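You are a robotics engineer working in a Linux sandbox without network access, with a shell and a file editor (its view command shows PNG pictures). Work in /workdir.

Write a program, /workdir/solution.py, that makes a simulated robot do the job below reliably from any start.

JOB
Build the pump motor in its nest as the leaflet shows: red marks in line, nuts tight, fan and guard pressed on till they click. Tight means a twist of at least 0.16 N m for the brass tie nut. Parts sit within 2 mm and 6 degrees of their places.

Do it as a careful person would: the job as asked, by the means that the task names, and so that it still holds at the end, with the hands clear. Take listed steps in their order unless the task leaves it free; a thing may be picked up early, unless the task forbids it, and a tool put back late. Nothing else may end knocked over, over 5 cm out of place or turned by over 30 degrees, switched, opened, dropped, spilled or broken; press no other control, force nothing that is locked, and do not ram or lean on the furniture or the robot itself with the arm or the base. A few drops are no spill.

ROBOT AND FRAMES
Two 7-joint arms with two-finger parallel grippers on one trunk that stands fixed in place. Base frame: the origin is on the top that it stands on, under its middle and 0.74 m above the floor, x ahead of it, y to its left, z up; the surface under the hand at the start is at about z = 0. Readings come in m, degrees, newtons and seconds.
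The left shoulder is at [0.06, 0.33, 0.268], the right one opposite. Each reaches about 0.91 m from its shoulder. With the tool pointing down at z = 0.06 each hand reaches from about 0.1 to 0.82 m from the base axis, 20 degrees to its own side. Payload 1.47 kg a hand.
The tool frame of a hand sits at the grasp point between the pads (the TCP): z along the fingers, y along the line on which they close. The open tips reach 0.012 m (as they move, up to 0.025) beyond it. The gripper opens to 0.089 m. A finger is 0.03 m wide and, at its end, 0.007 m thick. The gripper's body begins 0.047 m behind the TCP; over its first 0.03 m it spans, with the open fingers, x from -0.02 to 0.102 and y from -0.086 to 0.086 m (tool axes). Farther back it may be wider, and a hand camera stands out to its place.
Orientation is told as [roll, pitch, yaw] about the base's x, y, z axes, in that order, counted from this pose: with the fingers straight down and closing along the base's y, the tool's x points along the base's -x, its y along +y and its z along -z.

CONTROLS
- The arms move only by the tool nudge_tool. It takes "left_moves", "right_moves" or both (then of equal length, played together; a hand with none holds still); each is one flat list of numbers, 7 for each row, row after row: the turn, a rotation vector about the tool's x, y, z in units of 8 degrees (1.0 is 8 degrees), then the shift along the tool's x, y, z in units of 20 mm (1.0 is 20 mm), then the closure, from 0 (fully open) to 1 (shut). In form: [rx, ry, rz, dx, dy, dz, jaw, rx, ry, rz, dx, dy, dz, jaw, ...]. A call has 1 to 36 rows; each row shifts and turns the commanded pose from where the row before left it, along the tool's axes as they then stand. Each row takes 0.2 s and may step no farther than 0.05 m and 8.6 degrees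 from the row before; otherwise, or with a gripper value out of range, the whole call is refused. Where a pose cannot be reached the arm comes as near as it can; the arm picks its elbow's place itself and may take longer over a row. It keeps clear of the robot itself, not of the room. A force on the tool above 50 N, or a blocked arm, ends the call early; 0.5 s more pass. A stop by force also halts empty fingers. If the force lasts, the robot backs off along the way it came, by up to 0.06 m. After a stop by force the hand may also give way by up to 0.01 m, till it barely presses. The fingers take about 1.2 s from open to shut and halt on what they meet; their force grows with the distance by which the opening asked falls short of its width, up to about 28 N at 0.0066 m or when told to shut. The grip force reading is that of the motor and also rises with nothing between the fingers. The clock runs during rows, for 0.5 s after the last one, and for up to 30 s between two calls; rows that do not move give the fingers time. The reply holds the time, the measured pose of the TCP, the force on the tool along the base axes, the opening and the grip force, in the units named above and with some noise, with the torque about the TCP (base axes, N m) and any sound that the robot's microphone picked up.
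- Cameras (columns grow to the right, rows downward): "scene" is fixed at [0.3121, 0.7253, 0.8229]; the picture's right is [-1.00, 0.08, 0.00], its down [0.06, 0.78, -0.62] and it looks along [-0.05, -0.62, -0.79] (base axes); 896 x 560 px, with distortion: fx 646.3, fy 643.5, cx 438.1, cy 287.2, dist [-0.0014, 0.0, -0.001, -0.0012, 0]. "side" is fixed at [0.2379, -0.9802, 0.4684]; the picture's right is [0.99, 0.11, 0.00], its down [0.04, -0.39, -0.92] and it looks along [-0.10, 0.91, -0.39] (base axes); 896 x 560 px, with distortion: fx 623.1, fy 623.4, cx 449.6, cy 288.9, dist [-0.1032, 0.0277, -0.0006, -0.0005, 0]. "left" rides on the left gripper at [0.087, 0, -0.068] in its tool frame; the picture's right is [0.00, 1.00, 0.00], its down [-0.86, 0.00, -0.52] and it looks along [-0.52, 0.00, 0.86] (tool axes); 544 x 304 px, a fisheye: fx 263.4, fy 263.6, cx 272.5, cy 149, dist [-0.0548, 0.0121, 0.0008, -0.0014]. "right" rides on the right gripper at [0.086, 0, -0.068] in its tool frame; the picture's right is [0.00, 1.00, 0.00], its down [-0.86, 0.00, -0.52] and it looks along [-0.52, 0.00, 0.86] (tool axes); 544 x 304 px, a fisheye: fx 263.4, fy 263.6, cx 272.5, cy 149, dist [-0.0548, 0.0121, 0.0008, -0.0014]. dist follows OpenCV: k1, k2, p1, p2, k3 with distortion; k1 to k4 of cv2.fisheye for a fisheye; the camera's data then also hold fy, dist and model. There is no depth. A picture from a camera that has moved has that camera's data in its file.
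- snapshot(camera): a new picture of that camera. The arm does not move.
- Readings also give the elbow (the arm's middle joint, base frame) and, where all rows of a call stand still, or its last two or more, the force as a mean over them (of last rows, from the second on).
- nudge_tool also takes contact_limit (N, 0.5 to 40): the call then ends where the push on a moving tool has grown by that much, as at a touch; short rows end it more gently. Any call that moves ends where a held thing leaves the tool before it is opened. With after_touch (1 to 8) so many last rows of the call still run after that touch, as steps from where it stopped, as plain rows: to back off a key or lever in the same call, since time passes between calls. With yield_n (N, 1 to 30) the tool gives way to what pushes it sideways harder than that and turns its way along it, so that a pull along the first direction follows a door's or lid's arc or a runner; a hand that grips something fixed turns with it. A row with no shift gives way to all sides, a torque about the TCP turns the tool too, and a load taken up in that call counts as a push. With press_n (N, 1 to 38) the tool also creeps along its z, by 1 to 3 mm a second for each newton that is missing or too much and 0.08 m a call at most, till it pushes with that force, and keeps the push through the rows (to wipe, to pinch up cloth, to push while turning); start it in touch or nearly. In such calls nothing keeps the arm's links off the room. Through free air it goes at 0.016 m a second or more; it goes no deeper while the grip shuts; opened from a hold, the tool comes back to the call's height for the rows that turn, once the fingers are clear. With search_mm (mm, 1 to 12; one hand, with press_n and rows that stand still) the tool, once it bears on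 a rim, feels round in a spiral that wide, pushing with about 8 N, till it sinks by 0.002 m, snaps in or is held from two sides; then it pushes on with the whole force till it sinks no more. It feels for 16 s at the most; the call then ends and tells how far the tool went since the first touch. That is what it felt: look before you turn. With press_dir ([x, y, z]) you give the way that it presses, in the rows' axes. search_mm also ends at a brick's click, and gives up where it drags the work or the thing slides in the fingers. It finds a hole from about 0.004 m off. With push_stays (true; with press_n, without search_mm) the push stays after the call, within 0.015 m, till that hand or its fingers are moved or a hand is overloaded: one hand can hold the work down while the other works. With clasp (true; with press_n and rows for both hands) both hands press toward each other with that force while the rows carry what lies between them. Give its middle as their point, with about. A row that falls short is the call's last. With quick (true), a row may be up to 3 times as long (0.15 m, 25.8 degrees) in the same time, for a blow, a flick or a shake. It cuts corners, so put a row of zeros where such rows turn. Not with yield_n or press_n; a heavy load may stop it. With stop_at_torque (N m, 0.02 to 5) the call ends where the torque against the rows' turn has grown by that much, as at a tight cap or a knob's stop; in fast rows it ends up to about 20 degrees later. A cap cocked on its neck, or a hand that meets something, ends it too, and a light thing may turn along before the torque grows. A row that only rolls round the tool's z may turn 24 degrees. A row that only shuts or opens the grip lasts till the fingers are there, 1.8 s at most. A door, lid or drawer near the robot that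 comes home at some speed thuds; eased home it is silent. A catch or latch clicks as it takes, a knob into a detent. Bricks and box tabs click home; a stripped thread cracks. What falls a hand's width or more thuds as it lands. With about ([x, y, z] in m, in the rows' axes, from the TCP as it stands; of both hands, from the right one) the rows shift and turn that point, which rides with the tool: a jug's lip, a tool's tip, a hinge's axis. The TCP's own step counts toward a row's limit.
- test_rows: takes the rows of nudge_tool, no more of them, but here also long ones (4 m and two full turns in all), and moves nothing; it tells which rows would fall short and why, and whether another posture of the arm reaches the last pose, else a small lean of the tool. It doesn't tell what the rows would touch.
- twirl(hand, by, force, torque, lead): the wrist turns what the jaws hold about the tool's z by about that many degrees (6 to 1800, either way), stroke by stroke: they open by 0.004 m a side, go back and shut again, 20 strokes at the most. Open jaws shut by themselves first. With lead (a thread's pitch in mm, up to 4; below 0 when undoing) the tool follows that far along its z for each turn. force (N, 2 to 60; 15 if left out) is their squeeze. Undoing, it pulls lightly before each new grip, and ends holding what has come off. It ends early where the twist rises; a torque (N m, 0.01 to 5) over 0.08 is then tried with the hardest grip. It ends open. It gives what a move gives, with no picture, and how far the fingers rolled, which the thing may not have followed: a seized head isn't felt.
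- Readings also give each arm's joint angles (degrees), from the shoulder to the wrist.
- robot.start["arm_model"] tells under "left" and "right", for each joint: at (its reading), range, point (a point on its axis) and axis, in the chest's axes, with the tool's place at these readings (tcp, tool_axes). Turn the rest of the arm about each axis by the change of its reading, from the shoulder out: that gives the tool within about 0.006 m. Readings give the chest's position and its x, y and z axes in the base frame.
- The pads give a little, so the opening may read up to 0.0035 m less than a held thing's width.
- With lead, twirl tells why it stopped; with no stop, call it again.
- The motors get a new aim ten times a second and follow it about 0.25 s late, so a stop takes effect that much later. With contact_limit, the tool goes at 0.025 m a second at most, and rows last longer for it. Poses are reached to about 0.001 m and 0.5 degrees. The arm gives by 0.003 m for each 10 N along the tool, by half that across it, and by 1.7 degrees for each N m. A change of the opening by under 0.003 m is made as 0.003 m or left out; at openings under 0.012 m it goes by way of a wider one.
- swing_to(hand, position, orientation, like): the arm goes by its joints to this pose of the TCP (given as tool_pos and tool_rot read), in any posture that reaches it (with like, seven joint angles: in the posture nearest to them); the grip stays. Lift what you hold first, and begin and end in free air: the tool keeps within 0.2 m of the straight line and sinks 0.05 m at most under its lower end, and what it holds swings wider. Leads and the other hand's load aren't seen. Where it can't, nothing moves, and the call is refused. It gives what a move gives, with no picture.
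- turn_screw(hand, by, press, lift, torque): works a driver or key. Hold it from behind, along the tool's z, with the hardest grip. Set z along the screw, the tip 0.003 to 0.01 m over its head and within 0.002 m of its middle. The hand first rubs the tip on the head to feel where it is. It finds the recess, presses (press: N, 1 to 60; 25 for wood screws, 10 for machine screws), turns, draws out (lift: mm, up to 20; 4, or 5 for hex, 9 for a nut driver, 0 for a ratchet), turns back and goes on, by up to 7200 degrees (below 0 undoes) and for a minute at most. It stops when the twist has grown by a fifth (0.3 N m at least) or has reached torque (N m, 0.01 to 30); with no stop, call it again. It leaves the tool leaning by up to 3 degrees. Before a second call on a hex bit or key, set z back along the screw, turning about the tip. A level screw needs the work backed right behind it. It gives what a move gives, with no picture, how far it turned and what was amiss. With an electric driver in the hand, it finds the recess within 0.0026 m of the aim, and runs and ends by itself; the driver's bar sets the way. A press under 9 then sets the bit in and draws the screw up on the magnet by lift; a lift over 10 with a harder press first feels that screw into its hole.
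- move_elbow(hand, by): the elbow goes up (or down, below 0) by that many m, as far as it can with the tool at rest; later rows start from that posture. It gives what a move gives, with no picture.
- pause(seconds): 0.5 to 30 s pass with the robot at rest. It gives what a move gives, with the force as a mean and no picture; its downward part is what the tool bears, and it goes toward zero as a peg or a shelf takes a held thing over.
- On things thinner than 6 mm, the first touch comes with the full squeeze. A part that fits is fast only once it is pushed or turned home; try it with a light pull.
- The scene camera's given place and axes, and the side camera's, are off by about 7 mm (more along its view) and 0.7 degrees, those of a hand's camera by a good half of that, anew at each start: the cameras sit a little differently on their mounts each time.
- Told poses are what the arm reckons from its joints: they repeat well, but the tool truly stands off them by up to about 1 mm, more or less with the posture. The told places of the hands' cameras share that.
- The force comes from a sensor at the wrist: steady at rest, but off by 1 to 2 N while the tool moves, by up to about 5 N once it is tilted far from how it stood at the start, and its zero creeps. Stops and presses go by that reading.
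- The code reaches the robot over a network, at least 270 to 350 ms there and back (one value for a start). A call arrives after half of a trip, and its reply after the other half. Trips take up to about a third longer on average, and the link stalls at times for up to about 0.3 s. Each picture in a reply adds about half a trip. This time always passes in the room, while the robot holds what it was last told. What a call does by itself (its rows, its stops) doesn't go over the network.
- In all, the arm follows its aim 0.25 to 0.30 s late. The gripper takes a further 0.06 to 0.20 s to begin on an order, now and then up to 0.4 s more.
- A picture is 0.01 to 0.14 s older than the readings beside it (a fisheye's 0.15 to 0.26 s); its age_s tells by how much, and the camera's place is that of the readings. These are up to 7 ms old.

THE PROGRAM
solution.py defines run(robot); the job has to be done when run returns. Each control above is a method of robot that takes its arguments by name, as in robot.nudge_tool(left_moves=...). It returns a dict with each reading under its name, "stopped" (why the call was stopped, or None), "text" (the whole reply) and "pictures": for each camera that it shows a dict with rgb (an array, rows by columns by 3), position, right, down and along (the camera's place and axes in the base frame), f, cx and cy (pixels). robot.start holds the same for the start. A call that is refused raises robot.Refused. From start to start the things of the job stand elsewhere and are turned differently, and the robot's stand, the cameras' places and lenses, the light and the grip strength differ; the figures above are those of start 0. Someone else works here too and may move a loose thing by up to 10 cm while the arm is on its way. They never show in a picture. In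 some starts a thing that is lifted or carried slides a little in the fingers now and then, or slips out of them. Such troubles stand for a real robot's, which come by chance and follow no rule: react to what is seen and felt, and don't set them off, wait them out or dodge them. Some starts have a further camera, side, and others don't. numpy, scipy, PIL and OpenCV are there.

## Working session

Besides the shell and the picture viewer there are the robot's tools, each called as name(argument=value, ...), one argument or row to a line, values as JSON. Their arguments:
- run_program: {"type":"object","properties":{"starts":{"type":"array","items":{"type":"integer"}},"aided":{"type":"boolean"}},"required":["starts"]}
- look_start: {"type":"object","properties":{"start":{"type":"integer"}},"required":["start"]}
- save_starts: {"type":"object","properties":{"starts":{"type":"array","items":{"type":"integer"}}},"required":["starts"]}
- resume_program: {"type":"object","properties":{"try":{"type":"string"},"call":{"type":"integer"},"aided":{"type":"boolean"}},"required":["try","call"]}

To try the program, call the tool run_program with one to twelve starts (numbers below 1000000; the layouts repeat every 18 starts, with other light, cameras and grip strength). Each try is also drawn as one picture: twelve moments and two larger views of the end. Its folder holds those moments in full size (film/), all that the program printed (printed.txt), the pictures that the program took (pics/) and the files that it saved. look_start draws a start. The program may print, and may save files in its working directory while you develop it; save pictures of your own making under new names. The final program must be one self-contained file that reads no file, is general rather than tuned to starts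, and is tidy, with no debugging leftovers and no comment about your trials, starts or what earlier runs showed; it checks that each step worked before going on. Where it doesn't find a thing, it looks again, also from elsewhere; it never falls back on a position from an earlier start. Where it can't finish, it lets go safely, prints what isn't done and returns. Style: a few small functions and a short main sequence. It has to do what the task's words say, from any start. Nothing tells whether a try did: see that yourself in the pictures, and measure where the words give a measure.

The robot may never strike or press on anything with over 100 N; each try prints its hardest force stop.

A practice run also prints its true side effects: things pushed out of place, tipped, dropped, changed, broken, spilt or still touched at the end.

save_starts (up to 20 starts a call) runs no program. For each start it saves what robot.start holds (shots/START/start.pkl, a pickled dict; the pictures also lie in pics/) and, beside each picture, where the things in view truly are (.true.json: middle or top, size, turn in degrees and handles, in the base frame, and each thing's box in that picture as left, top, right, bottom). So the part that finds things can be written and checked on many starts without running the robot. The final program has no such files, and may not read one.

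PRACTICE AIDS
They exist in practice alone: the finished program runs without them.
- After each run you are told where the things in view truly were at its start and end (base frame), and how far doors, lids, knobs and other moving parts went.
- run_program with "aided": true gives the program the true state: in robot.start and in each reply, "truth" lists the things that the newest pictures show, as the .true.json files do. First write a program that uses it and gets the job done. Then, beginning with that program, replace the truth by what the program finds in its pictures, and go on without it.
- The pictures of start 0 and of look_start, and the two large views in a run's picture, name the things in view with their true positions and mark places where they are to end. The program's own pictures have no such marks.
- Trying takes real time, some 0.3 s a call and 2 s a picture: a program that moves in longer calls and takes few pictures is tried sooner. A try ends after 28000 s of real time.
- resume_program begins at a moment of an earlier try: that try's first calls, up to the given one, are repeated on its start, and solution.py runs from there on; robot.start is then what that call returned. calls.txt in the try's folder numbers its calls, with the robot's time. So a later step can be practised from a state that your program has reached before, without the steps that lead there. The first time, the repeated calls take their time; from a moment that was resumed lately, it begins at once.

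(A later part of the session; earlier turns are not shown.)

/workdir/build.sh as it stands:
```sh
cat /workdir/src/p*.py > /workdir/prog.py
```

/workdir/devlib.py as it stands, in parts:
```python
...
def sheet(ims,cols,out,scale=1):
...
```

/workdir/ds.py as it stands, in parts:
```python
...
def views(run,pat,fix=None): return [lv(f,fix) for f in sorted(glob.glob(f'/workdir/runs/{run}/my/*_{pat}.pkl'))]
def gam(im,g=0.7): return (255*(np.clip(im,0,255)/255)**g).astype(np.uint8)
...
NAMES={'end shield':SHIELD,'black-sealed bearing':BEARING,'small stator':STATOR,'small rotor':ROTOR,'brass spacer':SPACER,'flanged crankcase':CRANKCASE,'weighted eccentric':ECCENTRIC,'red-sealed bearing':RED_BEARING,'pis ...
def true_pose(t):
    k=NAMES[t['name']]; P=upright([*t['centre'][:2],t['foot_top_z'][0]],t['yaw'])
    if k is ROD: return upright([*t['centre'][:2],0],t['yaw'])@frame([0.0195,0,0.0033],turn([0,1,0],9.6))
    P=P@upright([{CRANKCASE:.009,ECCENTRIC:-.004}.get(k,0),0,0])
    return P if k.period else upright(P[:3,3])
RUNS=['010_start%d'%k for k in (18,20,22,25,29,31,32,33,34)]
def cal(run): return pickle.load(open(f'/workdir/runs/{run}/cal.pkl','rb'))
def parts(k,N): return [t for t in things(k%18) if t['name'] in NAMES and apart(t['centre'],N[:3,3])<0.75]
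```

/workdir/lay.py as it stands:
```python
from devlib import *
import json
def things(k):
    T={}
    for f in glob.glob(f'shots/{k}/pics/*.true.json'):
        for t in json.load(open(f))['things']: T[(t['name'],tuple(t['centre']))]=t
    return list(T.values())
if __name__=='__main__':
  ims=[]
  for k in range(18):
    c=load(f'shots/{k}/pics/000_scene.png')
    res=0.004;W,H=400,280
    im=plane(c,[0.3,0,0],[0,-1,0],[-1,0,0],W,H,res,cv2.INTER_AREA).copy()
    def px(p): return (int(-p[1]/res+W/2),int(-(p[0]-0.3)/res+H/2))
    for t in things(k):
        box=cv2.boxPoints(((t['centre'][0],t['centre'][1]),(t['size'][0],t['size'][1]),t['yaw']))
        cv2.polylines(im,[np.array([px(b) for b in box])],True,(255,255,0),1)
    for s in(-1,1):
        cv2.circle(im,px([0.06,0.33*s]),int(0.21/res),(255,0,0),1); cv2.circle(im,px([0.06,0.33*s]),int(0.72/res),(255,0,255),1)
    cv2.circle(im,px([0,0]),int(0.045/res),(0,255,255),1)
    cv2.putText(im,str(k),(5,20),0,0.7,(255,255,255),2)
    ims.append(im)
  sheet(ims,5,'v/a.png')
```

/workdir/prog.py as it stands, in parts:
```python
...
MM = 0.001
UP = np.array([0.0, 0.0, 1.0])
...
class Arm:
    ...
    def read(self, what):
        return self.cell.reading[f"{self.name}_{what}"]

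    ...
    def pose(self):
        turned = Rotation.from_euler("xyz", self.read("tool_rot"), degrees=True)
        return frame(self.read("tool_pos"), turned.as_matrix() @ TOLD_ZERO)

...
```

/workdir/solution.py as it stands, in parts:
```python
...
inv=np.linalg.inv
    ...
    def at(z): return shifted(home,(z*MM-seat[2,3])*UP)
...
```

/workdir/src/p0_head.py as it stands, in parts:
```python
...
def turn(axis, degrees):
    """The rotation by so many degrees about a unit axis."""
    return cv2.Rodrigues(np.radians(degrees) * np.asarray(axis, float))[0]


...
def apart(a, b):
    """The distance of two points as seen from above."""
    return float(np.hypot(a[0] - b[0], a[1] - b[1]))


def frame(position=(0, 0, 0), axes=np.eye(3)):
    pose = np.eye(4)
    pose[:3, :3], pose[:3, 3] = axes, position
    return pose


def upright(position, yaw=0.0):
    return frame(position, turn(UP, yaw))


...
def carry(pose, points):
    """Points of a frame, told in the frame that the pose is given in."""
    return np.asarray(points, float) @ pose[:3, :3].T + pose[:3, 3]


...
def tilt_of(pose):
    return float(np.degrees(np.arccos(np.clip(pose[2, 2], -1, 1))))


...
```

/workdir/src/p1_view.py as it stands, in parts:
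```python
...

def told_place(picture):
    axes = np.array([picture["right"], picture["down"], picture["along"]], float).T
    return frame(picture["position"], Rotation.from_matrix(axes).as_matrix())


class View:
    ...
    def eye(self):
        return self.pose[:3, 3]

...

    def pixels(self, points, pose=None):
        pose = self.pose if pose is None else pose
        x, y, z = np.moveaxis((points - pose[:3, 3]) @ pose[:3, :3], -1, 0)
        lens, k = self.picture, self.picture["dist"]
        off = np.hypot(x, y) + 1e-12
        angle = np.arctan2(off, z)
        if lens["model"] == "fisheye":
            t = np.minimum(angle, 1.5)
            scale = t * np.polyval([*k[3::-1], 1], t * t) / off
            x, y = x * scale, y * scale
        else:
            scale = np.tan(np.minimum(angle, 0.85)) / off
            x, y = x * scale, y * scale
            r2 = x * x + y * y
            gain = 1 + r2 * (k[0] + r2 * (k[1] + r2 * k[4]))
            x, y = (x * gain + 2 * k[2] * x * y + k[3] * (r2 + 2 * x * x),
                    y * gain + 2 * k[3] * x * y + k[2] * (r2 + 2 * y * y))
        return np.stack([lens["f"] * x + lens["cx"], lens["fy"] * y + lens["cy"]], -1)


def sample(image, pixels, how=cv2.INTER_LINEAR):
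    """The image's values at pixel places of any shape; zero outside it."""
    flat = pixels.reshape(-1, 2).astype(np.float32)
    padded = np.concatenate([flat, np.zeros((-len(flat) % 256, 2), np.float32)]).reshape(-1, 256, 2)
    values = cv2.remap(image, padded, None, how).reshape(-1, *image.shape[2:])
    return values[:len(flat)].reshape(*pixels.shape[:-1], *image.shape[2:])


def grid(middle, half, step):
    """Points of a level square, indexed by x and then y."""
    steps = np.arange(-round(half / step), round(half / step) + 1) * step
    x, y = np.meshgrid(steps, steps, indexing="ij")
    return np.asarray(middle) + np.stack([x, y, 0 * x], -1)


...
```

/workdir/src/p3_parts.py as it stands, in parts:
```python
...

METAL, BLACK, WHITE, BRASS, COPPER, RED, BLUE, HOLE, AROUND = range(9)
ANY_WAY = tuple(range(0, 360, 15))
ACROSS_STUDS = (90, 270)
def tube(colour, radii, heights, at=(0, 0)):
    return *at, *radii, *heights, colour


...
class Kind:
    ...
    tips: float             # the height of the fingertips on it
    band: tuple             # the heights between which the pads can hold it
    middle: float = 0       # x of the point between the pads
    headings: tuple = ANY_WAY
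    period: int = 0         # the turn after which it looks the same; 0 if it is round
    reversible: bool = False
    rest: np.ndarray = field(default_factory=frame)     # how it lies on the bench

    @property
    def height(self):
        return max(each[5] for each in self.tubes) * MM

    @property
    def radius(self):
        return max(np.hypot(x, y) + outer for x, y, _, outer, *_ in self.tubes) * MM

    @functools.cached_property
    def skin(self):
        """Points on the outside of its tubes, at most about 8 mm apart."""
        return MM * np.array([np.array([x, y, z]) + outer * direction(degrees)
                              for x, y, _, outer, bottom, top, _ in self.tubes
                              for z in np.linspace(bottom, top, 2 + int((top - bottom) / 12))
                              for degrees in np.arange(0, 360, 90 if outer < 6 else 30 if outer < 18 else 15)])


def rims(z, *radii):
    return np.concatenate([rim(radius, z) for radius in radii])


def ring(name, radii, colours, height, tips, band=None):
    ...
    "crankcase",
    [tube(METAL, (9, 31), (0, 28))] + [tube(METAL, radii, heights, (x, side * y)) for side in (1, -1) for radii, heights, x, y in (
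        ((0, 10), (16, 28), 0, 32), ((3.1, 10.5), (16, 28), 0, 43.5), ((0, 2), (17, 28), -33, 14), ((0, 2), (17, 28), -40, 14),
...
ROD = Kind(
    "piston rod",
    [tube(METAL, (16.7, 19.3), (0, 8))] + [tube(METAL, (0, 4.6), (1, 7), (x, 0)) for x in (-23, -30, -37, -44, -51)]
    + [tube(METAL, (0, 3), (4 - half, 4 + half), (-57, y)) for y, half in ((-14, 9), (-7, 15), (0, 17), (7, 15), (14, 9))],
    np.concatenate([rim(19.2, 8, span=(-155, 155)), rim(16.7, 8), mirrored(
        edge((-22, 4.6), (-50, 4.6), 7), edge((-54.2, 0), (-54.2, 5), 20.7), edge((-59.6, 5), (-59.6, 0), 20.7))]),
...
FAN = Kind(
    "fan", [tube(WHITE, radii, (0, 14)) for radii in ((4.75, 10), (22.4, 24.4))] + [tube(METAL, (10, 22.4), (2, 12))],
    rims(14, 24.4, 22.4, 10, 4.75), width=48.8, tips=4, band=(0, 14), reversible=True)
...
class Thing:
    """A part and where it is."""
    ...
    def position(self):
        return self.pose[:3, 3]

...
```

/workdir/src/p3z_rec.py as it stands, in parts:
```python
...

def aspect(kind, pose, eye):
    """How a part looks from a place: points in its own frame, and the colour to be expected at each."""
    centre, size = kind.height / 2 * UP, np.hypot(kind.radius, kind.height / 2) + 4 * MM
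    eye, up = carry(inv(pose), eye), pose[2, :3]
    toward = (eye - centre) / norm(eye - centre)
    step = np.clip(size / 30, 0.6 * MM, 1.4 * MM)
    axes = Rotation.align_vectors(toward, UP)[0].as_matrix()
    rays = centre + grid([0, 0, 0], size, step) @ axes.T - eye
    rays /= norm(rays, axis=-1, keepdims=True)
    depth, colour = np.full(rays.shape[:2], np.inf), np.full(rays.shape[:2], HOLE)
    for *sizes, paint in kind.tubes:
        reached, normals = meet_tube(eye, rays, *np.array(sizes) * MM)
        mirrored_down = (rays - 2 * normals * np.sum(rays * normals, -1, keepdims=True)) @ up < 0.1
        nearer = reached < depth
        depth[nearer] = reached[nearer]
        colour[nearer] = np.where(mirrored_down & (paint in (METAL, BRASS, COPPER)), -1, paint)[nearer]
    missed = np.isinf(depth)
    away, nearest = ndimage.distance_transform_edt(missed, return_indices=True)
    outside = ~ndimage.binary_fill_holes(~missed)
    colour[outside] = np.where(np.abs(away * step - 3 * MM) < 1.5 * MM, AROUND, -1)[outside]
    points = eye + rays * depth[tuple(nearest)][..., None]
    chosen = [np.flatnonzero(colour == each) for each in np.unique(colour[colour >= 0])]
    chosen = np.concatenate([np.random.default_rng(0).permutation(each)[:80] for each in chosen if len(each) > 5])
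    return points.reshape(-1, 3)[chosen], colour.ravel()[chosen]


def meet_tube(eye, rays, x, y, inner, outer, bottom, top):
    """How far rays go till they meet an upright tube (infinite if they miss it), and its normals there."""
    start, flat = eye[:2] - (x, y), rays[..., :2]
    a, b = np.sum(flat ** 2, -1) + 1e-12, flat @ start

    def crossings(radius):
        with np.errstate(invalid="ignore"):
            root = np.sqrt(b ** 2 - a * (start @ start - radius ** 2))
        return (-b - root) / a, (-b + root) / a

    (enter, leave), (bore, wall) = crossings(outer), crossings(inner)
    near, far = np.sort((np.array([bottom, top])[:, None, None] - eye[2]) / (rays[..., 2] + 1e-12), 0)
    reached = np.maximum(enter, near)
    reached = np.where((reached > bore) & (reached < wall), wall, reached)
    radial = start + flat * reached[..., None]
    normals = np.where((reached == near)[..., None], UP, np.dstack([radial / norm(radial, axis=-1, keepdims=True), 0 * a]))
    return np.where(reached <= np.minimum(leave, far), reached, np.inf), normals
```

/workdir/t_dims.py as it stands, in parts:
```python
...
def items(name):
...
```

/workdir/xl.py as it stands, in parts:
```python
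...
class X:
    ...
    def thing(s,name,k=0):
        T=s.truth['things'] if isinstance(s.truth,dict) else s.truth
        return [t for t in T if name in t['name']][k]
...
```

View /workdir/v/a.png

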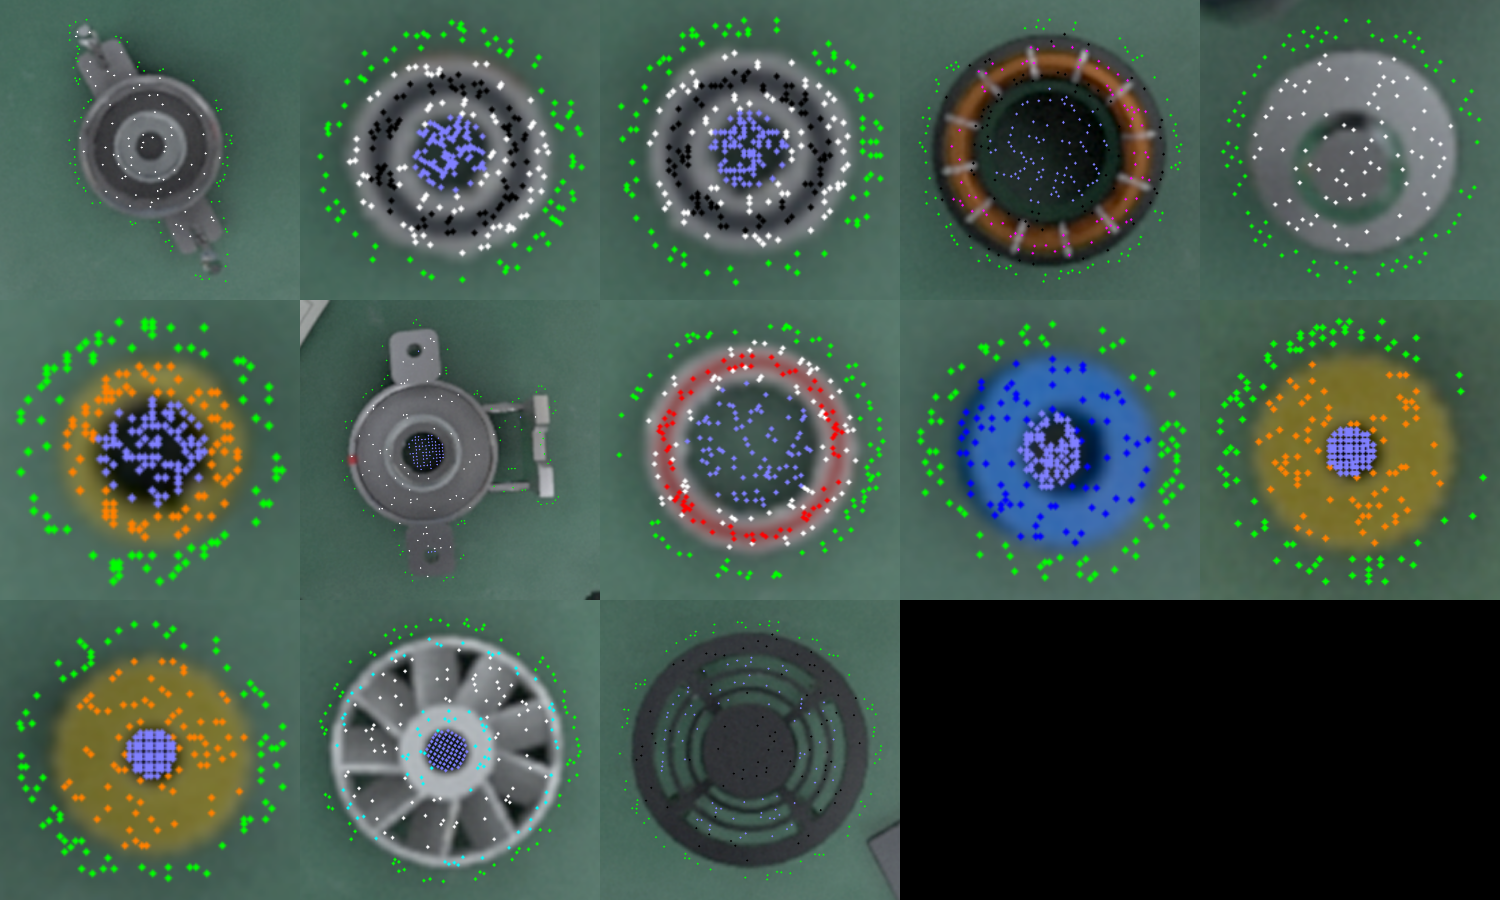

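```bash
cd /workdir; python - <<'E'
s=open('src/p1_view.py').read()
old=s[s.index('    @functools.cached_property\n    def green'):s.index('    def pixels')]
new='''    @functools.cached_property
    def shades(self):
        """For each colour of PALETTE, how well each pixel matches it."""
        red, green, blue = np.moveaxis(np.log(cv2.GaussianBlur(self.rgb, (0, 0), 0.5) + 6), -1, 0)
        tones = np.dstack([red - green, blue - green, green])
        greenish = np.all((tones > [-0.6, -0.45, 3.6]) & (tones < [-0.15, -0.08, 5.1]), -1) & (self.usable > 0)
        tones -= np.median(tones[greenish], 0) if greenish.sum() > 500 else BENCH_TONE
        shades = {colour: np.exp(-0.5 * np.sum(((tones - tone) / spread) ** 2, -1)).astype(np.float32)
                  for colour, (tone, spread) in PALETTE.items()}
        shades[HOLE] = np.maximum(shades[BENCH], np.clip(-0.2 - tones[..., 2], 0, 1))
        return shades

'''
s=s.replace(old,new)
s=s.replace('''def told_place''','''# Tones are the logarithms of red over green, blue over green, and green; those of the palette count from the bench's.
METAL, BLACK, WHITE, BRASS, COPPER, RED, BLUE, BENCH, HOLE = range(9)
BENCH_TONE = (-0.36, -0.2, 4.5)
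PALETTE = {METAL: ((0.41, 0.18, 0.3), (0.17, 0.17, 0.9)), BLACK: ((0.35, 0.16, -0.9), (0.18, 0.2, 0.7)),
           WHITE: ((0.38, 0.18, 0.55), (0.17, 0.17, 0.4)), BRASS: ((0.47, -0.7, 0.2), (0.25, 0.35, 0.9)),
           COPPER: ((0.85, -0.4, -0.4), (0.3, 0.3, 0.8)), RED: ((1.1, 0.2, -0.3), (0.4, 0.2, 0.9)),
           BLUE: ((-0.45, 0.82, 0), (0.35, 0.35, 0.8)), BENCH: ((0, 0, -0.15), (0.15, 0.15, 0.7))}


def told_place''')
open('src/p1_view.py','w').write(s)
s=open('src/p3_parts.py').read()
s=s.replace("METAL, BLACK, WHITE, BRASS, COPPER, RED, BLUE, HOLE, AROUND = range(9)\n","")
open('src/p3_parts.py','w').write(s)
s=open('src/p3z_rec.py').read().replace('AROUND','BENCH')
s+='''

def likeness(view, poses, points, colours):
    """How well the colours in a view match a part's aspect at each of many poses, from 0 to 1."""
    pixels = view.pixels(points @ poses[:, :3, :3].transpose(0, 2, 1) + poses[:, None, :3, 3])
    seen, logs = sample(view.usable, pixels), []
    for colour in np.unique(colours):
        zone = colours == colour
        logs.append(np.log(0.25 + np.mean((sample(view.shades[colour], pixels[:, zone]) - 0.22) * seen[:, zone], 1)))
    return np.exp(np.mean(logs, 0))


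def motions(values):
    """Many poses from shifts (mm) and rotation vectors (degrees)."""
    poses = np.tile(np.eye(4), (len(values), 1, 1))
    poses[:, :3, :3], poses[:, :3, 3] = Rotation.from_rotvec(values[:, 3:], degrees=True).as_matrix(), values[:, :3] * MM
    return poses


def refine(views, thing, spreads, rounds=4, count=60):
    """The likeness and the place of a part near a given one. Spreads (mm, degrees) are along the base's axes."""
    aspects = [aspect(thing.kind, thing.pose, view.eye) for view in views]
    dice, middle, spreads = np.random.default_rng(0), np.zeros(6), np.array(spreads, float)
    pivot = frame(thing.centre)
    for _ in range(rounds):
        values = middle + np.vstack([np.zeros(6), dice.normal(0, spreads, (count, 6))])
        poses = pivot @ motions(values) @ inv(pivot) @ thing.pose
        scores = np.mean([likeness(view, poses, *each) for view, each in zip(views, aspects)], 0)
        best = values[np.argsort(-scores)[:count // 8]]
        middle, spreads = best.mean(0), 0.3 * spreads + 0.8 * best.std(0)
    return scores.max(), Thing(thing.kind, poses[scores.argmax()])


def candidates(view, kind, spots, rest, count):
    """The best few places for a part that rests in a given way, among spots on the bench."""
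    points, colours = (each[::5] for each in aspect(kind, rest, UP))
    turns = range(0, kind.period if tilt_of(rest) < 45 else 360, 20) or [0]
    poses = np.concatenate([motions(np.c_[spots / MM, np.tile(degrees * UP, (len(spots), 1))]) for degrees in turns]) @ rest
    scores, found = likeness(view, poses, points, colours), []
    while len(found) < count and scores.max() > 0.25:
        found.append(Thing(kind, poses[scores.argmax()]))
        scores[norm(poses[:, :3, 3] - found[-1].position, axis=1) < 0.015] = 0
    return found
'''
open('src/p3z_rec.py','w').write(s)
E
sh build.sh; cat > /tmp/s5.py <<'E'
import sys,time; sys.path.insert(0,'/workdir')
from ds import *
KINDS=list(NAMES.values())
R={}
for run in RUNS:
    c=cal(run); T=parts(int(run[9:]),c['left_nest']); V=views(run,'survey*',c); t0=time.time(); out=[]
    for v in V:
        spots=grid(v.eye*[1,1,0],0.2,3*MM)
        px=v.pixels(spots+8*MM*UP); fg=(1-sample(v.shades[BENCH],px))*sample(v.usable,px)>0.7
        dist=ndimage.distance_transform_edt(~fg)*3; deep=ndimage.distance_transform_edt(fg)*3
        for k in KINDS:
            ok=(dist<(20 if k is ROD else 12))&(deep<40)&(norm(spots-v.eye*[1,1,0],axis=-1)<0.2)
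            if not ok.any(): continue
            for th in candidates(v,k,spots[ok],k.rest,3):
                s,th=refine([v],th,(2,2,0,0,0,8 if k.period else 0),3,40); out.append((s,th,v))
    print(run,round(time.time()-t0,1),len(out))
    for t in T:
        k=NAMES[t['name']]; P=true_pose(t)
        mine=sorted([round(s,2) for s,th,v in out if th.kind is k and apart(th.position,P[:3,3])<0.01],reverse=True)
        oth=max([(round(s,2),th.kind.name) for s,th,v in out if th.kind is not k and apart(th.position,P[:3,3])<0.015],default=None)
        Ps=[true_pose(u) for u in T]
        false=max([(round(s,2),th.position[:2].round(2).tolist()) for s,th,v in out if th.kind is k and min(apart(th.position,Q[:3,3]) for Q in Ps)>0.015],default=None)
        R.setdefault(k.name,[]).append(f'{run[9:]} {[float(m) for m in mine[:3]]} other {oth and (float(oth[0]),oth[1][:8])} false {false and (float(false[0]),false[1])}')
for k,l in R.items(): print(k); print('\n'.join('   '+x for x in l))
E
python /tmp/s5.py 2>&1 | cut -c1-110
```

```text
/workdir/prog.py:525: RuntimeWarning: invalid value encountered in divide
  normals = np.where((reached == near)[..., None], UP, np.dstack([radial / norm(radial, axis=-1, keepdims=True
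010_start18 26.9 429
010_start20 28.3 468
010_start22 27.3 468
010_start25 27.3 468
010_start29 28.0 468
010_start31 29.1 468
010_start32 23.8 429
010_start33 23.8 468
010_start34 28.2 468
end shield
   18 [0.8600000143051147, 0.7900000214576721, 0.7799999713897705] other None false (0.7599999904632568, [0.06
   20 [0.8399999737739563, 0.7699999809265137] other None false (0.75, [0.45, 0.23])
   22 [0.8500000238418579, 0.7699999809265137, 0.6800000071525574] other None false (0.7200000286102295, [0.29
   25 [0.8399999737739563, 0.800000011920929, 0.6700000166893005] other None false (0.7400000095367432, [0.43,
   29 [0.75, 0.6800000071525574] other None false (0.699999988079071, [0.01, 0.5])
   31 [] other None false (0.7300000190734863, [0.51, 0.36])
   32 [] other None false (0.75, [0.01, 0.43])
   33 [0.7799999713897705] other None false (0.75, [0.29, -0.05])
   34 [0.8500000238418579, 0.8199999928474426] other None false (0.7200000286102295, [0.6, -0.44])
black-sealed bearing
   18 [0.6600000262260437] other (0.7300000190734863, 'rotor') false (0.6100000143051147, [0.34, 0.21])
   18 [0.7300000190734863, 0.6899999976158142] other (0.6800000071525574, 'rotor') false (0.6100000143051147, 
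   20 [0.7300000190734863, 0.7300000190734863] other (0.7200000286102295, 'rotor') false (0.6299999952316284, 
   20 [0.7699999809265137, 0.6800000071525574] other (0.699999988079071, 'rotor') false (0.6299999952316284, [
   22 [0.6200000047683716] other (0.7599999904632568, 'rotor') false (0.6600000262260437, [0.24, -0.39])
   22 [0.6299999952316284, 0.5899999737739563] other (0.7699999809265137, 'rotor') false (0.6600000262260437, 
   25 [0.6299999952316284] other (0.7599999904632568, 'rotor') false (0.6299999952316284, [0.29, -0.64])
   25 [0.6499999761581421] other (0.7400000095367432, 'rotor') false (0.6299999952316284, [0.29, -0.64])
   29 [0.7699999809265137, 0.7599999904632568] other (0.7200000286102295, 'rotor') false (0.6299999952316284, 
   29 [] other (0.75, 'rotor') false (0.6299999952316284, [0.28, 0.36])
   31 [0.699999988079071] other (0.7200000286102295, 'rotor') false (0.6499999761581421, [0.45, 0.21])
   31 [0.75] other (0.6899999976158142, 'rotor') false (0.6499999761581421, [0.45, 0.21])
   32 [0.75, 0.7300000190734863] other (0.6899999976158142, 'rotor') false (0.6700000166893005, [0.24, -0.29])
   32 [0.6399999856948853] other (0.6299999952316284, 'rotor') false (0.6700000166893005, [0.24, -0.29])
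   33 [0.6200000047683716] other (0.75, 'rotor') false (0.6700000166893005, [0.24, -0.69])
   33 [0.7699999809265137, 0.6899999976158142] other (0.7400000095367432, 'rotor') false (0.6700000166893005, 
   34 [0.6800000071525574, 0.6800000071525574, 0.4099999964237213] other (0.7400000095367432, 'rotor') false (
   34 [0.7099999785423279, 0.6800000071525574, 0.6499999761581421] other (0.7200000286102295, 'rotor') false (
stator
   18 [0.6499999761581421, 0.6299999952316284, 0.4300000071525574] other (0.550000011920929, 'guard') false (0
   20 [0.6700000166893005, 0.6200000047683716, 0.5] other None false (0.41999998688697815, [0.25, 0.1])
   22 [0.6499999761581421, 0.6299999952316284, 0.6000000238418579] other None false (0.4099999964237213, [0.22
   25 [0.6700000166893005, 0.6499999761581421, 0.4300000071525574] other (0.5099999904632568, 'guard') false (
   29 [0.6399999856948853, 0.6100000143051147, 0.5799999833106995] other (0.5600000023841858, 'guard') false (
   31 [0.6200000047683716, 0.5899999737739563, 0.4300000071525574] other None false (0.4099999964237213, [0.2,
   32 [0.6700000166893005, 0.6100000143051147, 0.5799999833106995] other None false (0.4099999964237213, [0.21
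   33 [0.699999988079071, 0.6299999952316284] other None false (0.38999998569488525, [0.1, 0.1])
   34 [0.6499999761581421, 0.6299999952316284] other None false (0.3799999952316284, [0.61, -0.59])
rotor
   18 [0.8899999856948853, 0.7400000095367432] other (0.5600000023841858, 'guard') false (0.7099999785423279, 
   20 [] other (0.5099999904632568, 'guard') false (0.7599999904632568, [0.27, 0.09])
   22 [0.8700000047683716, 0.8500000238418579] other (0.4000000059604645, 'red-seal') false (0.720000028610229
   25 [0.8999999761581421] other (0.5400000214576721, 'end shie') false (0.7900000214576721, [0.26, 0.33])
   29 [0.8999999761581421, 0.8999999761581421] other (0.3700000047683716, 'red-seal') false (0.689999997615814
   31 [0.9100000262260437, 0.9100000262260437, 0.8700000047683716] other (0.5799999833106995, 'fan') false (0.
   32 [0.8799999952316284, 0.8199999928474426, 0.7200000286102295] other (0.46000000834465027, 'black-se') fal
   33 [0.9200000166893005, 0.9100000262260437] other (0.5600000023841858, 'black-se') false (0.75, [0.23, -0.1
   34 [0.8899999856948853, 0.8600000143051147] other (0.4699999988079071, 'eccentri') false (0.740000009536743
brass spacer
   18 [0.7300000190734863] other (0.6800000071525574, 'brass ti') false (0.5299999713897705, [0.13, -0.12])
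   20 [0.7099999785423279, 0.6600000262260437, 0.550000011920929] other (0.6600000262260437, 'brass ti') false
   22 [0.6100000143051147, 0.550000011920929] other (0.7300000190734863, 'brass ti') false (0.6399999856948853
   25 [] other (0.699999988079071, 'brass ti') false (0.5600000023841858, [0.14, -0.21])
   29 [] other (0.6200000047683716, 'brass ti') false (0.6200000047683716, [0.04, 0.23])
   31 [] other (0.6700000166893005, 'brass ti') false (0.5899999737739563, [0.17, 0.25])
   32 [0.7099999785423279, 0.699999988079071, 0.5099999904632568] other (0.6800000071525574, 'brass ti') false
   33 [0.6700000166893005] other (0.6899999976158142, 'brass ti') false (0.5600000023841858, [0.34, -0.54])
   34 [] other (0.6700000166893005, 'brass ti') false (0.5899999737739563, [0.52, -0.35])
crankcase
   18 [] other None false (0.8100000023841858, [0.06, 0.11])
   20 [0.8399999737739563, 0.8299999833106995] other (0.7099999785423279, 'end shie') false (0.740000009536743
   22 [0.8299999833106995] other (0.7099999785423279, 'end shie') false (0.7300000190734863, [0.1, 0.27])
   25 [0.8700000047683716, 0.8100000023841858] other (0.7900000214576721, 'end shie') false (0.689999997615814
   29 [0.8899999856948853, 0.7799999713897705] other (0.8100000023841858, 'end shie') false (0.720000028610229
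   31 [0.8500000238418579, 0.8399999737739563] other (0.7300000190734863, 'end shie') false (0.709999978542327
   32 [0.8199999928474426] other (0.7200000286102295, 'end shie') false (0.75, [0.1, 0.27])
   33 [0.800000011920929] other (0.7200000286102295, 'end shie') false (0.699999988079071, [0.21, -0.09])
   34 [0.8999999761581421, 0.8600000143051147] other (0.7900000214576721, 'end shie') false (0.720000028610229
eccentric
   18 [0.8100000023841858, 0.7799999713897705, 0.6700000166893005] other (0.6800000071525574, 'end shie') fals
   20 [0.8700000047683716, 0.8500000238418579] other (0.6399999856948853, 'guard') false (0.5899999737739563, 
   22 [0.699999988079071, 0.5400000214576721, 0.5400000214576721] other (0.5799999833106995, 'black-se') false
   25 [0.6600000262260437, 0.4300000071525574, 0.41999998688697815] other (0.550000011920929, 'black-se') fals
   29 [0.7699999809265137, 0.7699999809265137] other (0.6299999952316284, 'rotor') false (0.5199999809265137, 
   31 [0.8600000143051147, 0.6499999761581421] other (0.6000000238418579, 'rotor') false (0.5099999904632568, 
   32 [0.8399999737739563, 0.7400000095367432, 0.6100000143051147] other (0.44999998807907104, 'red-seal') fal
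   33 [0.800000011920929, 0.6399999856948853] other (0.5899999737739563, 'black-se') false (0.5400000214576721
   34 [0.5099999904632568] other (0.6200000047683716, 'guard') false (0.5400000214576721, [0.42, -0.45])
red-sealed bearing
   18 [0.5600000023841858, 0.49000000953674316] other (0.7599999904632568, 'rotor') false (0.4300000071525574,
   20 [0.6399999856948853, 0.6100000143051147, 0.5899999737739563] other (0.6800000071525574, 'rotor') false (
   22 [0.5899999737739563, 0.5799999833106995, 0.5299999713897705] other (0.7200000286102295, 'rotor') false (
   25 [0.6399999856948853, 0.6200000047683716] other (0.699999988079071, 'rotor') false (0.41999998688697815, 
   29 [0.6100000143051147, 0.5899999737739563] other (0.699999988079071, 'rotor') false (0.4399999976158142, [
   31 [0.41999998688697815] other (0.5099999904632568, 'eccentri') false (0.4399999976158142, [0.18, 0.18])
   32 [0.6299999952316284, 0.6000000238418579] other (0.699999988079071, 'rotor') false (0.4300000071525574, [
   33 [0.6499999761581421, 0.6499999761581421] other (0.6299999952316284, 'rotor') false (0.4399999976158142, 
   34 [] other (0.7400000095367432, 'rotor') false (0.4399999976158142, [0.6, -0.62])
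piston rod
   18 [] other (0.5199999809265137, 'end shie') false (0.7400000095367432, [0.35, 0.02])
   20 [] other (0.5600000023841858, 'guard') false (0.7300000190734863, [0.69, 0.56])
   22 [] other (0.550000011920929, 'guard') false (0.7200000286102295, [0.33, 0.5])
   25 [] other (0.5199999809265137, 'black-se') false (0.7300000190734863, [0.49, -0.3])
   29 [] other (0.5899999737739563, 'fan') false (0.7300000190734863, [0.37, 0.43])
   31 [] other (0.5400000214576721, 'black-se') false (0.7300000190734863, [0.45, 0.42])
   32 [0.7699999809265137] other (0.5400000214576721, 'rotor') false (0.7099999785423279, [0.2, 0.28])
   33 [] other (0.49000000953674316, 'black-se') false (0.7099999785423279, [0.27, 0.09])
   34 [0.7699999809265137] other None false (0.7200000286102295, [0.11, -0.25])
blue collar
   18 [0.7599999904632568, 0.7300000190734863] other None false (0.5799999833106995, [0.33, -0.15])
   20 [0.7900000214576721, 0.7900000214576721, 0.75] other None false (0.5600000023841858, [0.06, 0.1])
   22 [0.7200000286102295] other None false (0.5699999928474426, [0.17, -0.32])
   25 [0.7099999785423279] other None false (0.5400000214576721, [0.17, -0.29])
   29 [0.7400000095367432, 0.7400000095367432] other None false (0.6100000143051147, [0.36, -0.07])
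   31 [0.75, 0.75] other None false (0.550000011920929, [0.14, -0.1])
   32 [0.7400000095367432, 0.7099999785423279] other None false (0.550000011920929, [0.16, 0.0])
   33 [0.8199999928474426, 0.6100000143051147] other None false (0.5799999833106995, [0.19, -0.36])
   34 [0.6700000166893005] other None false (0.6100000143051147, [0.31, -0.33])
brass tie nut
   18 [0.5799999833106995] other (0.6000000238418579, 'brass sp') false (0.41999998688697815, [0.18, 0.1])
   18 [0.5299999713897705, 0.5099999904632568] other (0.6100000143051147, 'brass sp') false (0.419999986886978
   20 [0.8199999928474426, 0.800000011920929] other (0.6100000143051147, 'brass sp') false (0.6399999856948853
   20 [0.8100000023841858] other (0.6000000238418579, 'brass sp') false (0.6399999856948853, [0.2, 0.02])
   22 [0.550000011920929, 0.550000011920929] other (0.6299999952316284, 'brass sp') false (0.5099999904632568,
   22 [] other (0.5899999737739563, 'brass sp') false (0.5099999904632568, [0.22, 0.22])
   25 [0.5400000214576721, 0.5199999809265137] other (0.5699999928474426, 'brass sp') false (0.449999988079071
   25 [0.550000011920929] other (0.6100000143051147, 'brass sp') false (0.44999998807907104, [0.17, -0.21])
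   29 [] other None false (0.4099999964237213, [0.27, 0.25])
   29 [0.8799999952316284, 0.6000000238418579, 0.5400000214576721] other (0.6100000143051147, 'brass sp') fals
   31 [0.7200000286102295, 0.5899999737739563, 0.550000011920929] other (0.6000000238418579, 'brass sp') false
   31 [0.5099999904632568] other (0.6499999761581421, 'brass sp') false (0.5299999713897705, [0.18, 0.27])
   32 [] other (0.6200000047683716, 'brass sp') false (0.5299999713897705, [0.06, 0.18])
   32 [] other (0.5699999928474426, 'brass sp') false (0.5299999713897705, [0.06, 0.18])
   33 [0.8299999833106995, 0.7599999904632568] other (0.5899999737739563, 'brass sp') false (0.509999990463256
   33 [0.7599999904632568, 0.6499999761581421, 0.5400000214576721] other (0.6100000143051147, 'brass sp') fals
   34 [0.5799999833106995, 0.5199999809265137, 0.49000000953674316] other (0.5600000023841858, 'brass sp') fal
   34 [0.5099999904632568] other (0.6700000166893005, 'brass sp') false (0.6000000238418579, [0.52, -0.34])
fan
   18 [0.7699999809265137] other (0.75, 'end shie') false (0.5799999833106995, [-0.03, -0.29])
   20 [0.7400000095367432] other (0.7400000095367432, 'end shie') false (0.6000000238418579, [-0.02, -0.34])
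   22 [0.5899999737739563] other (0.75, 'end shie') false (0.5799999833106995, [0.5, -0.13])
   25 [0.6499999761581421] other (0.7799999713897705, 'end shie') false (0.5899999737739563, [0.35, -0.01])
   29 [0.7400000095367432] other (0.7599999904632568, 'end shie') false (0.6499999761581421, [-0.02, -0.33])
   31 [] other (0.7799999713897705, 'end shie') false (0.6299999952316284, [-0.02, -0.34])
   32 [0.699999988079071] other (0.7400000095367432, 'end shie') false (0.6499999761581421, [-0.02, 0.32])
   33 [0.7599999904632568] other (0.699999988079071, 'end shie') false (0.6499999761581421, [-0.01, -0.33])
   34 [0.6700000166893005] other (0.7599999904632568, 'end shie') false (0.6100000143051147, [0.4, -0.04])
guard
   18 [0.7799999713897705] other (0.5799999833106995, 'black-se') false (0.7099999785423279, [0.13, 0.19])
   20 [0.7799999713897705, 0.75] other (0.3499999940395355, 'stator') false (0.7099999785423279, [0.39, 0.43])
   22 [] other None false (0.6499999761581421, [0.31, 0.17])
   25 [0.7799999713897705, 0.75] other (0.3499999940395355, 'stator') false (0.6499999761581421, [0.44, 0.03])
   29 [0.5899999737739563] other (0.4399999976158142, 'black-se') false (0.6499999761581421, [0.23, 0.35])
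   31 [] other (0.5699999928474426, 'black-se') false (0.6800000071525574, [0.4, 0.51])
   32 [0.7400000095367432] other (0.5099999904632568, 'black-se') false (0.6499999761581421, [0.22, 0.56])
   33 [] other (0.5600000023841858, 'black-se') false (0.6600000262260437, [0.1, 0.2])
   34 [] other None false (0.6499999761581421, [0.0, 0.11])
```

```bash
cd /workdir; python - <<'E'
s=open('src/p1_view.py').read()
old=s[s.index('    @functools.cached_property\n    def shades'):s.index('    def pixels')]
new='''    @functools.cached_property
    def tones(self):
        """Each pixel's tone as PALETTE counts it, by the bench in this picture."""
        red, green, blue = np.moveaxis(np.log(cv2.GaussianBlur(self.rgb, (0, 0), 0.5) + 6), -1, 0)
        tones = np.dstack([red - green, blue - green, green])
        greenish = np.all((tones > [-0.6, -0.45, 3.6]) & (tones < [-0.15, -0.08, 5.1]), -1) & (self.usable > 0)
        tones -= np.median(tones[greenish], 0) if greenish.sum() > 500 else BENCH_TONE
        return np.clip(tones, [-0.6, -0.9, -1.3], [1.2, 0.9, 0.15]).astype(np.float32)

    def bare(self, points):
        """Whether the bench's green shows at these points, and whether they are in the picture at all."""
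        pixels = self.pixels(points)
        return norm(sample(self.tones, pixels)[..., :2], axis=-1) < 0.2, sample(self.usable, pixels) > 0.99

'''
s=s.replace(old,new)
old=s[s.index('# Tones are the log'):s.index('def told_place')]
s=s.replace(old,'''# Tones are the logarithms of red over green, blue over green, and green; those of the palette count from the bench's.
METAL, BLACK, BRASS, COPPER, RED, BLUE, SHADOW, SHADE, BENCH = range(9)
PALETTE = np.array([(0.39, 0.18, 0), (0.35, 0.18, -0.8), (0.48, -0.8, 0), (0.9, -0.4, -0.5), (1.2, 0.2, -0.5),
                    (-0.45, 0.82, -0.05), (0.2, 0, -1.3), (0.05, 0.02, -0.45), (0, 0, -0.15)])
BENCH_TONE = (-0.36, -0.2, 4.5)
TONE_STEP = np.array([0.4, 0.45, 1.2], np.float32)


''')
open('src/p1_view.py','w').write(s)
s=open('src/p3_parts.py').read()
s=s.replace("tube(WHITE, radii","tube(METAL, radii").replace('''[tube(METAL, radii, (0, 14)) for radii in ((4.75, 10), (22.4, 24.4))] + [tube(METAL, (10, 22.4), (2, 12))],
    rims(14''','''[tube(METAL, (4.75, 24.4), (0, 14))],
    rims(14''')
open('src/p3_parts.py','w').write(s)
s=open('src/p3z_rec.py').read()
a=s.index('def aspect'); b=s.index('def meet_tube')
s=s[:a]+'''def aspect(kind, pose, eye):
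    """How a part looks to a hand camera at a place: points in its own frame, and the tone to be expected at each."""
    centre, size = kind.height / 2 * UP, np.hypot(kind.radius, kind.height / 2) + 5 * MM
    eye, step = carry(inv(pose), eye), np.clip(size / 32, 0.5 * MM, 1.2 * MM)
    distance = norm(eye - centre)
    axes = Rotation.align_vectors(eye - centre, UP)[0].as_matrix()
    rays = centre + grid([0, 0, 0], size, step) @ axes.T - eye
    rays /= norm(rays, axis=-1, keepdims=True)
    depth, colours, sure = np.full(rays.shape[:2], np.inf), np.full(rays.shape[:2], BENCH), np.ones(rays.shape[:2], bool)
    for *sizes, colour in kind.tubes:
        reached, normals = meet_tube(eye, rays, *np.array(sizes) * MM)
        mirrors_bench = (rays - 2 * normals * np.sum(rays * normals, -1, keepdims=True)) @ pose[2, :3] < 0.1
        nearer = reached < depth
        depth[nearer], colours[nearer] = reached[nearer], colour
        sure[nearer] = ~(mirrors_bench[nearer] & (colour in (METAL, BRASS, COPPER)))
    missed = np.isinf(depth)
    colours[missed & ndimage.binary_fill_holes(~missed)] = SHADOW if kind.deep else SHADE
    away, nearest = ndimage.distance_transform_edt(missed, return_indices=True)
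    tones = cv2.GaussianBlur(PALETTE[colours], (0, 0), distance / 280 / step)
    chosen = np.random.default_rng(0).permutation(np.flatnonzero(sure & ((away * step < 5 * MM) | (colours == SHADOW))))[:400]
    points = eye + rays * depth[tuple(nearest)][..., None]
    return points.reshape(-1, 3)[chosen], tones.reshape(-1, 3)[chosen].astype(np.float32)


'''+s[b:]
a=s.index('def likeness'); b=s.index('def motions')
s=s[:a]+'''def likeness(view, poses, points, tones):
    """How well a view agrees with a part's aspect at each of many poses: 1 if fully, 0 if only by chance."""
    pixels = view.pixels(points @ poses[:, :3, :3].transpose(0, 2, 1) + poses[:, None, :3, 3])
    seen, shown = sample(view.usable, pixels), sample(view.tones, pixels)

    def discord(expected):
        return np.sum(seen * (1 - np.exp(-np.sum(((shown - expected) / TONE_STEP) ** 2, -1))), 1) + 1e-6

    by_chance = (discord(tones[::-1]) + discord(np.roll(tones, 1, 0))) / 2
    return (1 - discord(tones) / by_chance) * np.minimum(1, 1.3 * seen.mean(1))


'''+s[b:]
s=s.replace("points, colours = (each[::5] for each in aspect(kind, rest, UP))","points, tones = (each[::5] for each in aspect(kind, rest, 2 * view.eye[2] * UP))").replace("likeness(view, poses, points, colours), []","likeness(view, poses, points, tones), []")
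s=s.replace("np.dstack([radial / norm(radial, axis=-1, keepdims=True), 0 * a])","np.dstack([radial / (norm(radial, axis=-1, keepdims=True) + 1e-12), 0 * a])")
open('src/p3z_rec.py','w').write(s)
s=open('src/p3_parts.py').read()
s=s.replace('''    @property
    def radius(self):''','''    @property
    def deep(self):
        """Whether it is dark in its holes."""
        return self.height > max(each[2] for each in self.tubes) * MM and self.period != 90

    @property
    def radius(self):''')
open('src/p3_parts.py','w').write(s)
E
sh build.sh; cat > /tmp/s5.py <<'E'
import sys,time; sys.path.insert(0,'/workdir')
from ds import *
from multiprocessing import Pool
KINDS=list(NAMES.values())
def one(run):
    c=cal(run); T=parts(int(run[9:]),c['left_nest']); V=views(run,sys.argv[1],c); t0=time.time(); out=[]; R={}
    for v in V:
        spots=grid(v.eye*[1,1,0],v.eye[2]*0.55,3*MM)
        bare,seen=v.bare(spots+8*MM*UP); fg=~bare&seen
        dist=ndimage.distance_transform_edt(~fg)*3; deep=ndimage.distance_transform_edt(fg)*3
        for k in KINDS:
            ok=(dist<(20 if k is ROD else 12))&(deep<40)&(norm(spots-v.eye*[1,1,0],axis=-1)<v.eye[2]*0.55)
            if not ok.any(): continue
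            for th in candidates(v,k,spots[ok],k.rest,3):
                s,th=refine([v],th,(2,2,0,0,0,8 if k.period else 0),3,40); out.append((int(s*100),th,v))
    Ps=[true_pose(u) for u in T]
    for t,P in zip(T,Ps):
        k=NAMES[t['name']]
        mine=max([s for s,th,v in out if th.kind is k and apart(th.position,P[:3,3])<0.01],default=0)
        oth=max([(s,th.kind.name.split()[-1 if 'rass' in th.kind.name or 'end' in th.kind.name else 0][:3]) for s,th,v in out if th.kind is not k and apart(th.position,P[:3,3])<0.015],default=(0,''))
        false=max([s for s,th,v in out if th.kind is k and min(apart(th.position,Q[:3,3]) for Q in Ps)>0.015],default=0)
        R.setdefault(k.name,[]).append(f'{mine}/{oth[0]}{oth[1]}/{false}')
    return R,round(time.time()-t0)
res=Pool(2).map(one,RUNS); print([r[1] for r in res])
for k in KINDS: print(k.name[:8].ljust(8),' '.join(','.join(r.get(k.name,['-'])).ljust(11) for r,_ in res))
E
export OMP_NUM_THREADS=1 OPENBLAS_NUM_THREADS=1; python /tmp/s5.py 'survey*' 2>&1 | cut -c1-250
```

```text
multiprocessing.pool.RemoteTraceback: 
"""
Traceback (most recent call last):
  File "/tmp/s5.py", line 14, in one
    for th in candidates(v,k,spots[ok],k.rest,3):
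              ~~~~~~~~~~^^^^^^^^^^^^^^^^^^^^^^^^
  File "/workdir/prog.py", line 571, in candidates
    scores, found = likeness(view, poses, points, tones), []
                    ~~~~~~~~^^^^^^^^^^^^^^^^^^^^^^^^^^^^
  File "/workdir/prog.py", line 536, in likeness
    seen, shown = sample(view.usable, pixels), sample(view.tones, pixels)
                  ~~~~~~^^^^^^^^^^^^^^^^^^^^^
  File "/workdir/prog.py", line 153, in sample
    values = cv2.remap(image, padded, None, how).reshape(-1, *image.shape[2:])
             ~~~~~~~~~^^^^^^^^^^^^^^^^^^^^^^^^^^
cv2.error: OpenCV(4.12.0) /io/opencv/modules/imgproc/src/imgwarp.cpp:1713: error: (-215:Assertion failed) dst.cols < SHRT_MAX && dst.rows < SHRT_MAX && src.cols < SHRT_MAX && src.rows < SHRT_MAX in function 'remap'

"""

The above exception was the direct cause of the following exception:

Traceback (most recent call last):
  File "/tmp/s5.py", line 24, in <module>
    res=Pool(2).map(one,RUNS); print([r[1] for r in res])
cv2.error: OpenCV(4.12.0) /io/opencv/modules/imgproc/src/imgwarp.cpp:1713: error: (-215:Assertion failed) dst.cols < SHRT_MAX && dst.rows < SHRT_MAX && src.cols < SHRT_MAX && src.rows < SHRT_MAX in function 'remap'
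```

```bash
cd /workdir; python - <<'E'
s=open('src/p3z_rec.py').read()
a=s.index('def candidates')
s=s[:a]+'''def candidates(view, kind, rest, middle, reach, count=2):
    """The likeliest places, within reach of a spot, of a part that rests in a given way."""
    points, tones = aspect(kind, rest, 2 * view.eye[2] * UP)
    points, mean, step = carry(rest, points), tones.mean(0), view.eye[2] / 170
    half = int(np.abs(norm(points[:, :2], axis=1)).max() / step) + 2
    spots = grid([*middle[:2], np.median(points[:, 2])], reach + half * step, step)
    pixels = view.pixels(spots)
    shown = np.where(sample(view.usable, pixels)[..., None] > 0.99, sample(view.tones, pixels) - mean, 0) / TONE_STEP
    shown, expected, spots = shown.astype(np.float32), (tones - mean) / TONE_STEP, spots[half:-half, half:-half]
    turns, scores = range(0, kind.period if tilt_of(rest) < 45 else 360, 10) or [0], []
    for degrees in turns:
        cells = tuple(np.round(points @ turn(UP, -degrees) / step + half).astype(int).T[:2])
        pattern = np.zeros((2 * half + 1, 2 * half + 1, 4), np.float32)
        np.add.at(pattern, cells, np.c_[expected, np.ones(len(points))])
        spread = cv2.matchTemplate(np.sum(shown ** 2, -1), pattern[..., 3], cv2.TM_CCORR) + np.sum(expected ** 2)
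        scores.append(2 * cv2.matchTemplate(shown, pattern[..., :3], cv2.TM_CCORR) / spread)
    best, scores = np.argmax(scores, 0), np.max(scores, 0) * (norm((spots - middle)[..., :2], axis=-1) < reach)
    found = []
    while len(found) < count and scores.max() > 0.25:
        peak = np.unravel_index(scores.argmax(), scores.shape)
        found.append(Thing(kind, upright(spots[peak] * [1, 1, 0], turns[best[peak]]) @ rest))
        scores[norm(spots - spots[peak], axis=-1) < 0.018] = 0
    return found
'''
open('src/p3z_rec.py','w').write(s)
s=open('/tmp/s5.py').read()
a=s.index("        spots=grid"); b=s.index("                s,th=refine")
s=s[:a]+'''        for k in KINDS:
            for th in candidates(v,k,k.rest,v.eye,v.eye[2]*0.6,3):
'''+s[b:]
open('/tmp/s5.py','w').write(s)
E
sh build.sh; export OMP_NUM_THREADS=1 OPENBLAS_NUM_THREADS=1; python /tmp/s5.py 'survey*' 2>&1 | cut -c1-250
```

```text
[19, 22, 21, 22, 22, 20, 20, 20, 18]
end shie 82/72cra/64 78/69cra/53 81/69cra/56 79/65cra/55 78/70cra/63 79/70cra/55 81/63cra/56 79/73cra/59 77/63cra/60
black-se 82/61rot/46,86/56rot/46 78/63rot/56,88/56rot/56 86/65rot/56,84/68rot/56 81/63rot/55,68/72rot/55 88/60rot/52,65/65rot/52 86/63rot/57,91/54rot/57 88/49rot/56,53/29rot/56 68/63rot/60,82/64rot/60 86/60rot/53,88/54rot/53
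stator   57/0/25     58/0/19     57/0/18     58/0/18     57/0/25     52/0/27     52/0/32     64/0/28     60/0/24    
rotor    89/51ecc/68 55/33fan/67 85/48ecc/59 82/43fan/79 89/46bla/56 89/42ecc/69 87/47ecc/49 86/45ecc/69 82/50ecc/60
brass sp 74/53nut/39 72/53nut/39 71/50nut/35 60/52nut/37 58/53nut/35 69/45nut/38 76/48nut/39 75/51nut/39 58/61nut/31
crankcas 0/0/69      67/60shi/54 72/57shi/57 76/65shi/57 76/66shi/69 76/67shi/57 72/65shi/60 62/47shi/58 73/71shi/58
eccentri 75/50rot/52 82/37pis/48 0/0/49      0/0/50      50/0/54     85/59rot/50 84/45fan/48 70/43rot/47 49/47nut/54
red-seal 77/61rot/35 87/45ecc/24 82/64rot/36 89/51ecc/29 86/63rot/25 33/32rot/37 81/61rot/35 89/59rot/26 54/62rot/22
piston r 0/49shi/36  47/0/32     0/0/34      49/0/39     0/23red/37  44/0/33     0/35bla/33  48/0/35     0/10blu/49 
blue col 76/0/24     76/0/23     71/0/21     69/0/23     79/0/22     76/0/24     74/19nut/23 76/0/23     78/0/22    
brass ti 85/0/31,86/0/31 90/0/32,90/0/32 88/0/33,81/0/33 87/0/33,88/0/33 83/0/28,91/0/28 90/34spa/31,90/0/31 89/38spa/30,82/0/30 88/0/32,90/12sta/32 47/29spa/29,88/0/29
fan      83/35cra/55 81/52shi/49 84/44shi/51 85/57shi/55 83/51shi/53 85/51shi/67 77/50shi/50 77/49shi/48 86/59shi/53
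guard    71/37ecc/17 72/0/20     39/44rot/24 60/0/21     60/0/19     73/49ecc/19 56/32cra/19 56/29ecc/35 66/36ecc/23
```

```bash
cd /workdir; cat > /tmp/s6.py <<'E'
import sys,time; sys.path.insert(0,'/workdir')
from ds import *
def rgb(t):
    g=np.exp(t[...,2]+4.5); return gam(np.stack([g*np.exp(t[...,0]-0.36),g,g*np.exp(t[...,1]-0.2)],-1)-6)
ims=[]
for run in RUNS[:2]+RUNS[3:4]:
  for pat in ('top_*','survey*'):
    c=cal(run); T=parts(int(run[9:]),c['left_nest']); V=views(run,pat,c)
    for name in sys.argv[1:]:
        t=[t for t in T if name in t['name']][0]
        k=NAMES[t['name']]; P=true_pose(t)
        v=min(V,key=lambda v:apart(v.eye,P[:3,3])+(1-sample(v.usable,v.pixels(P[None,:3,3]))[0]))
        s,th=refine([v],Thing(k,P),(2,2,0,0,0,4 if k.period else 0),5,80); P=th.pose
        pts,tones=aspect(k,P,v.eye); px=v.pixels(carry(P,pts)); m=(px.max(0)+px.min(0))/2; sc=190/np.ptp(px,axis=0).max()
        a=cv2.warpAffine(rgb(v.tones),np.array([[sc,0,100-sc*m[0]],[0,sc,100-sc*m[1]]]),(200,200),flags=cv2.INTER_CUBIC); b=np.full_like(a,200)
        for p,cc in zip(px,rgb(tones)): cv2.circle(b,tuple(((p-m)*sc+100).astype(int)),3,cc.tolist(),-1)
        cv2.putText(b,f'{s:.2f}',(0,15),0,0.6,(255,0,0),2); ims+=[a,b]
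sheet(ims,2*len(sys.argv[1:]),'v/a.png')
E
python /tmp/s6.py rod stator guard spacer
```

```text
(no output)
```

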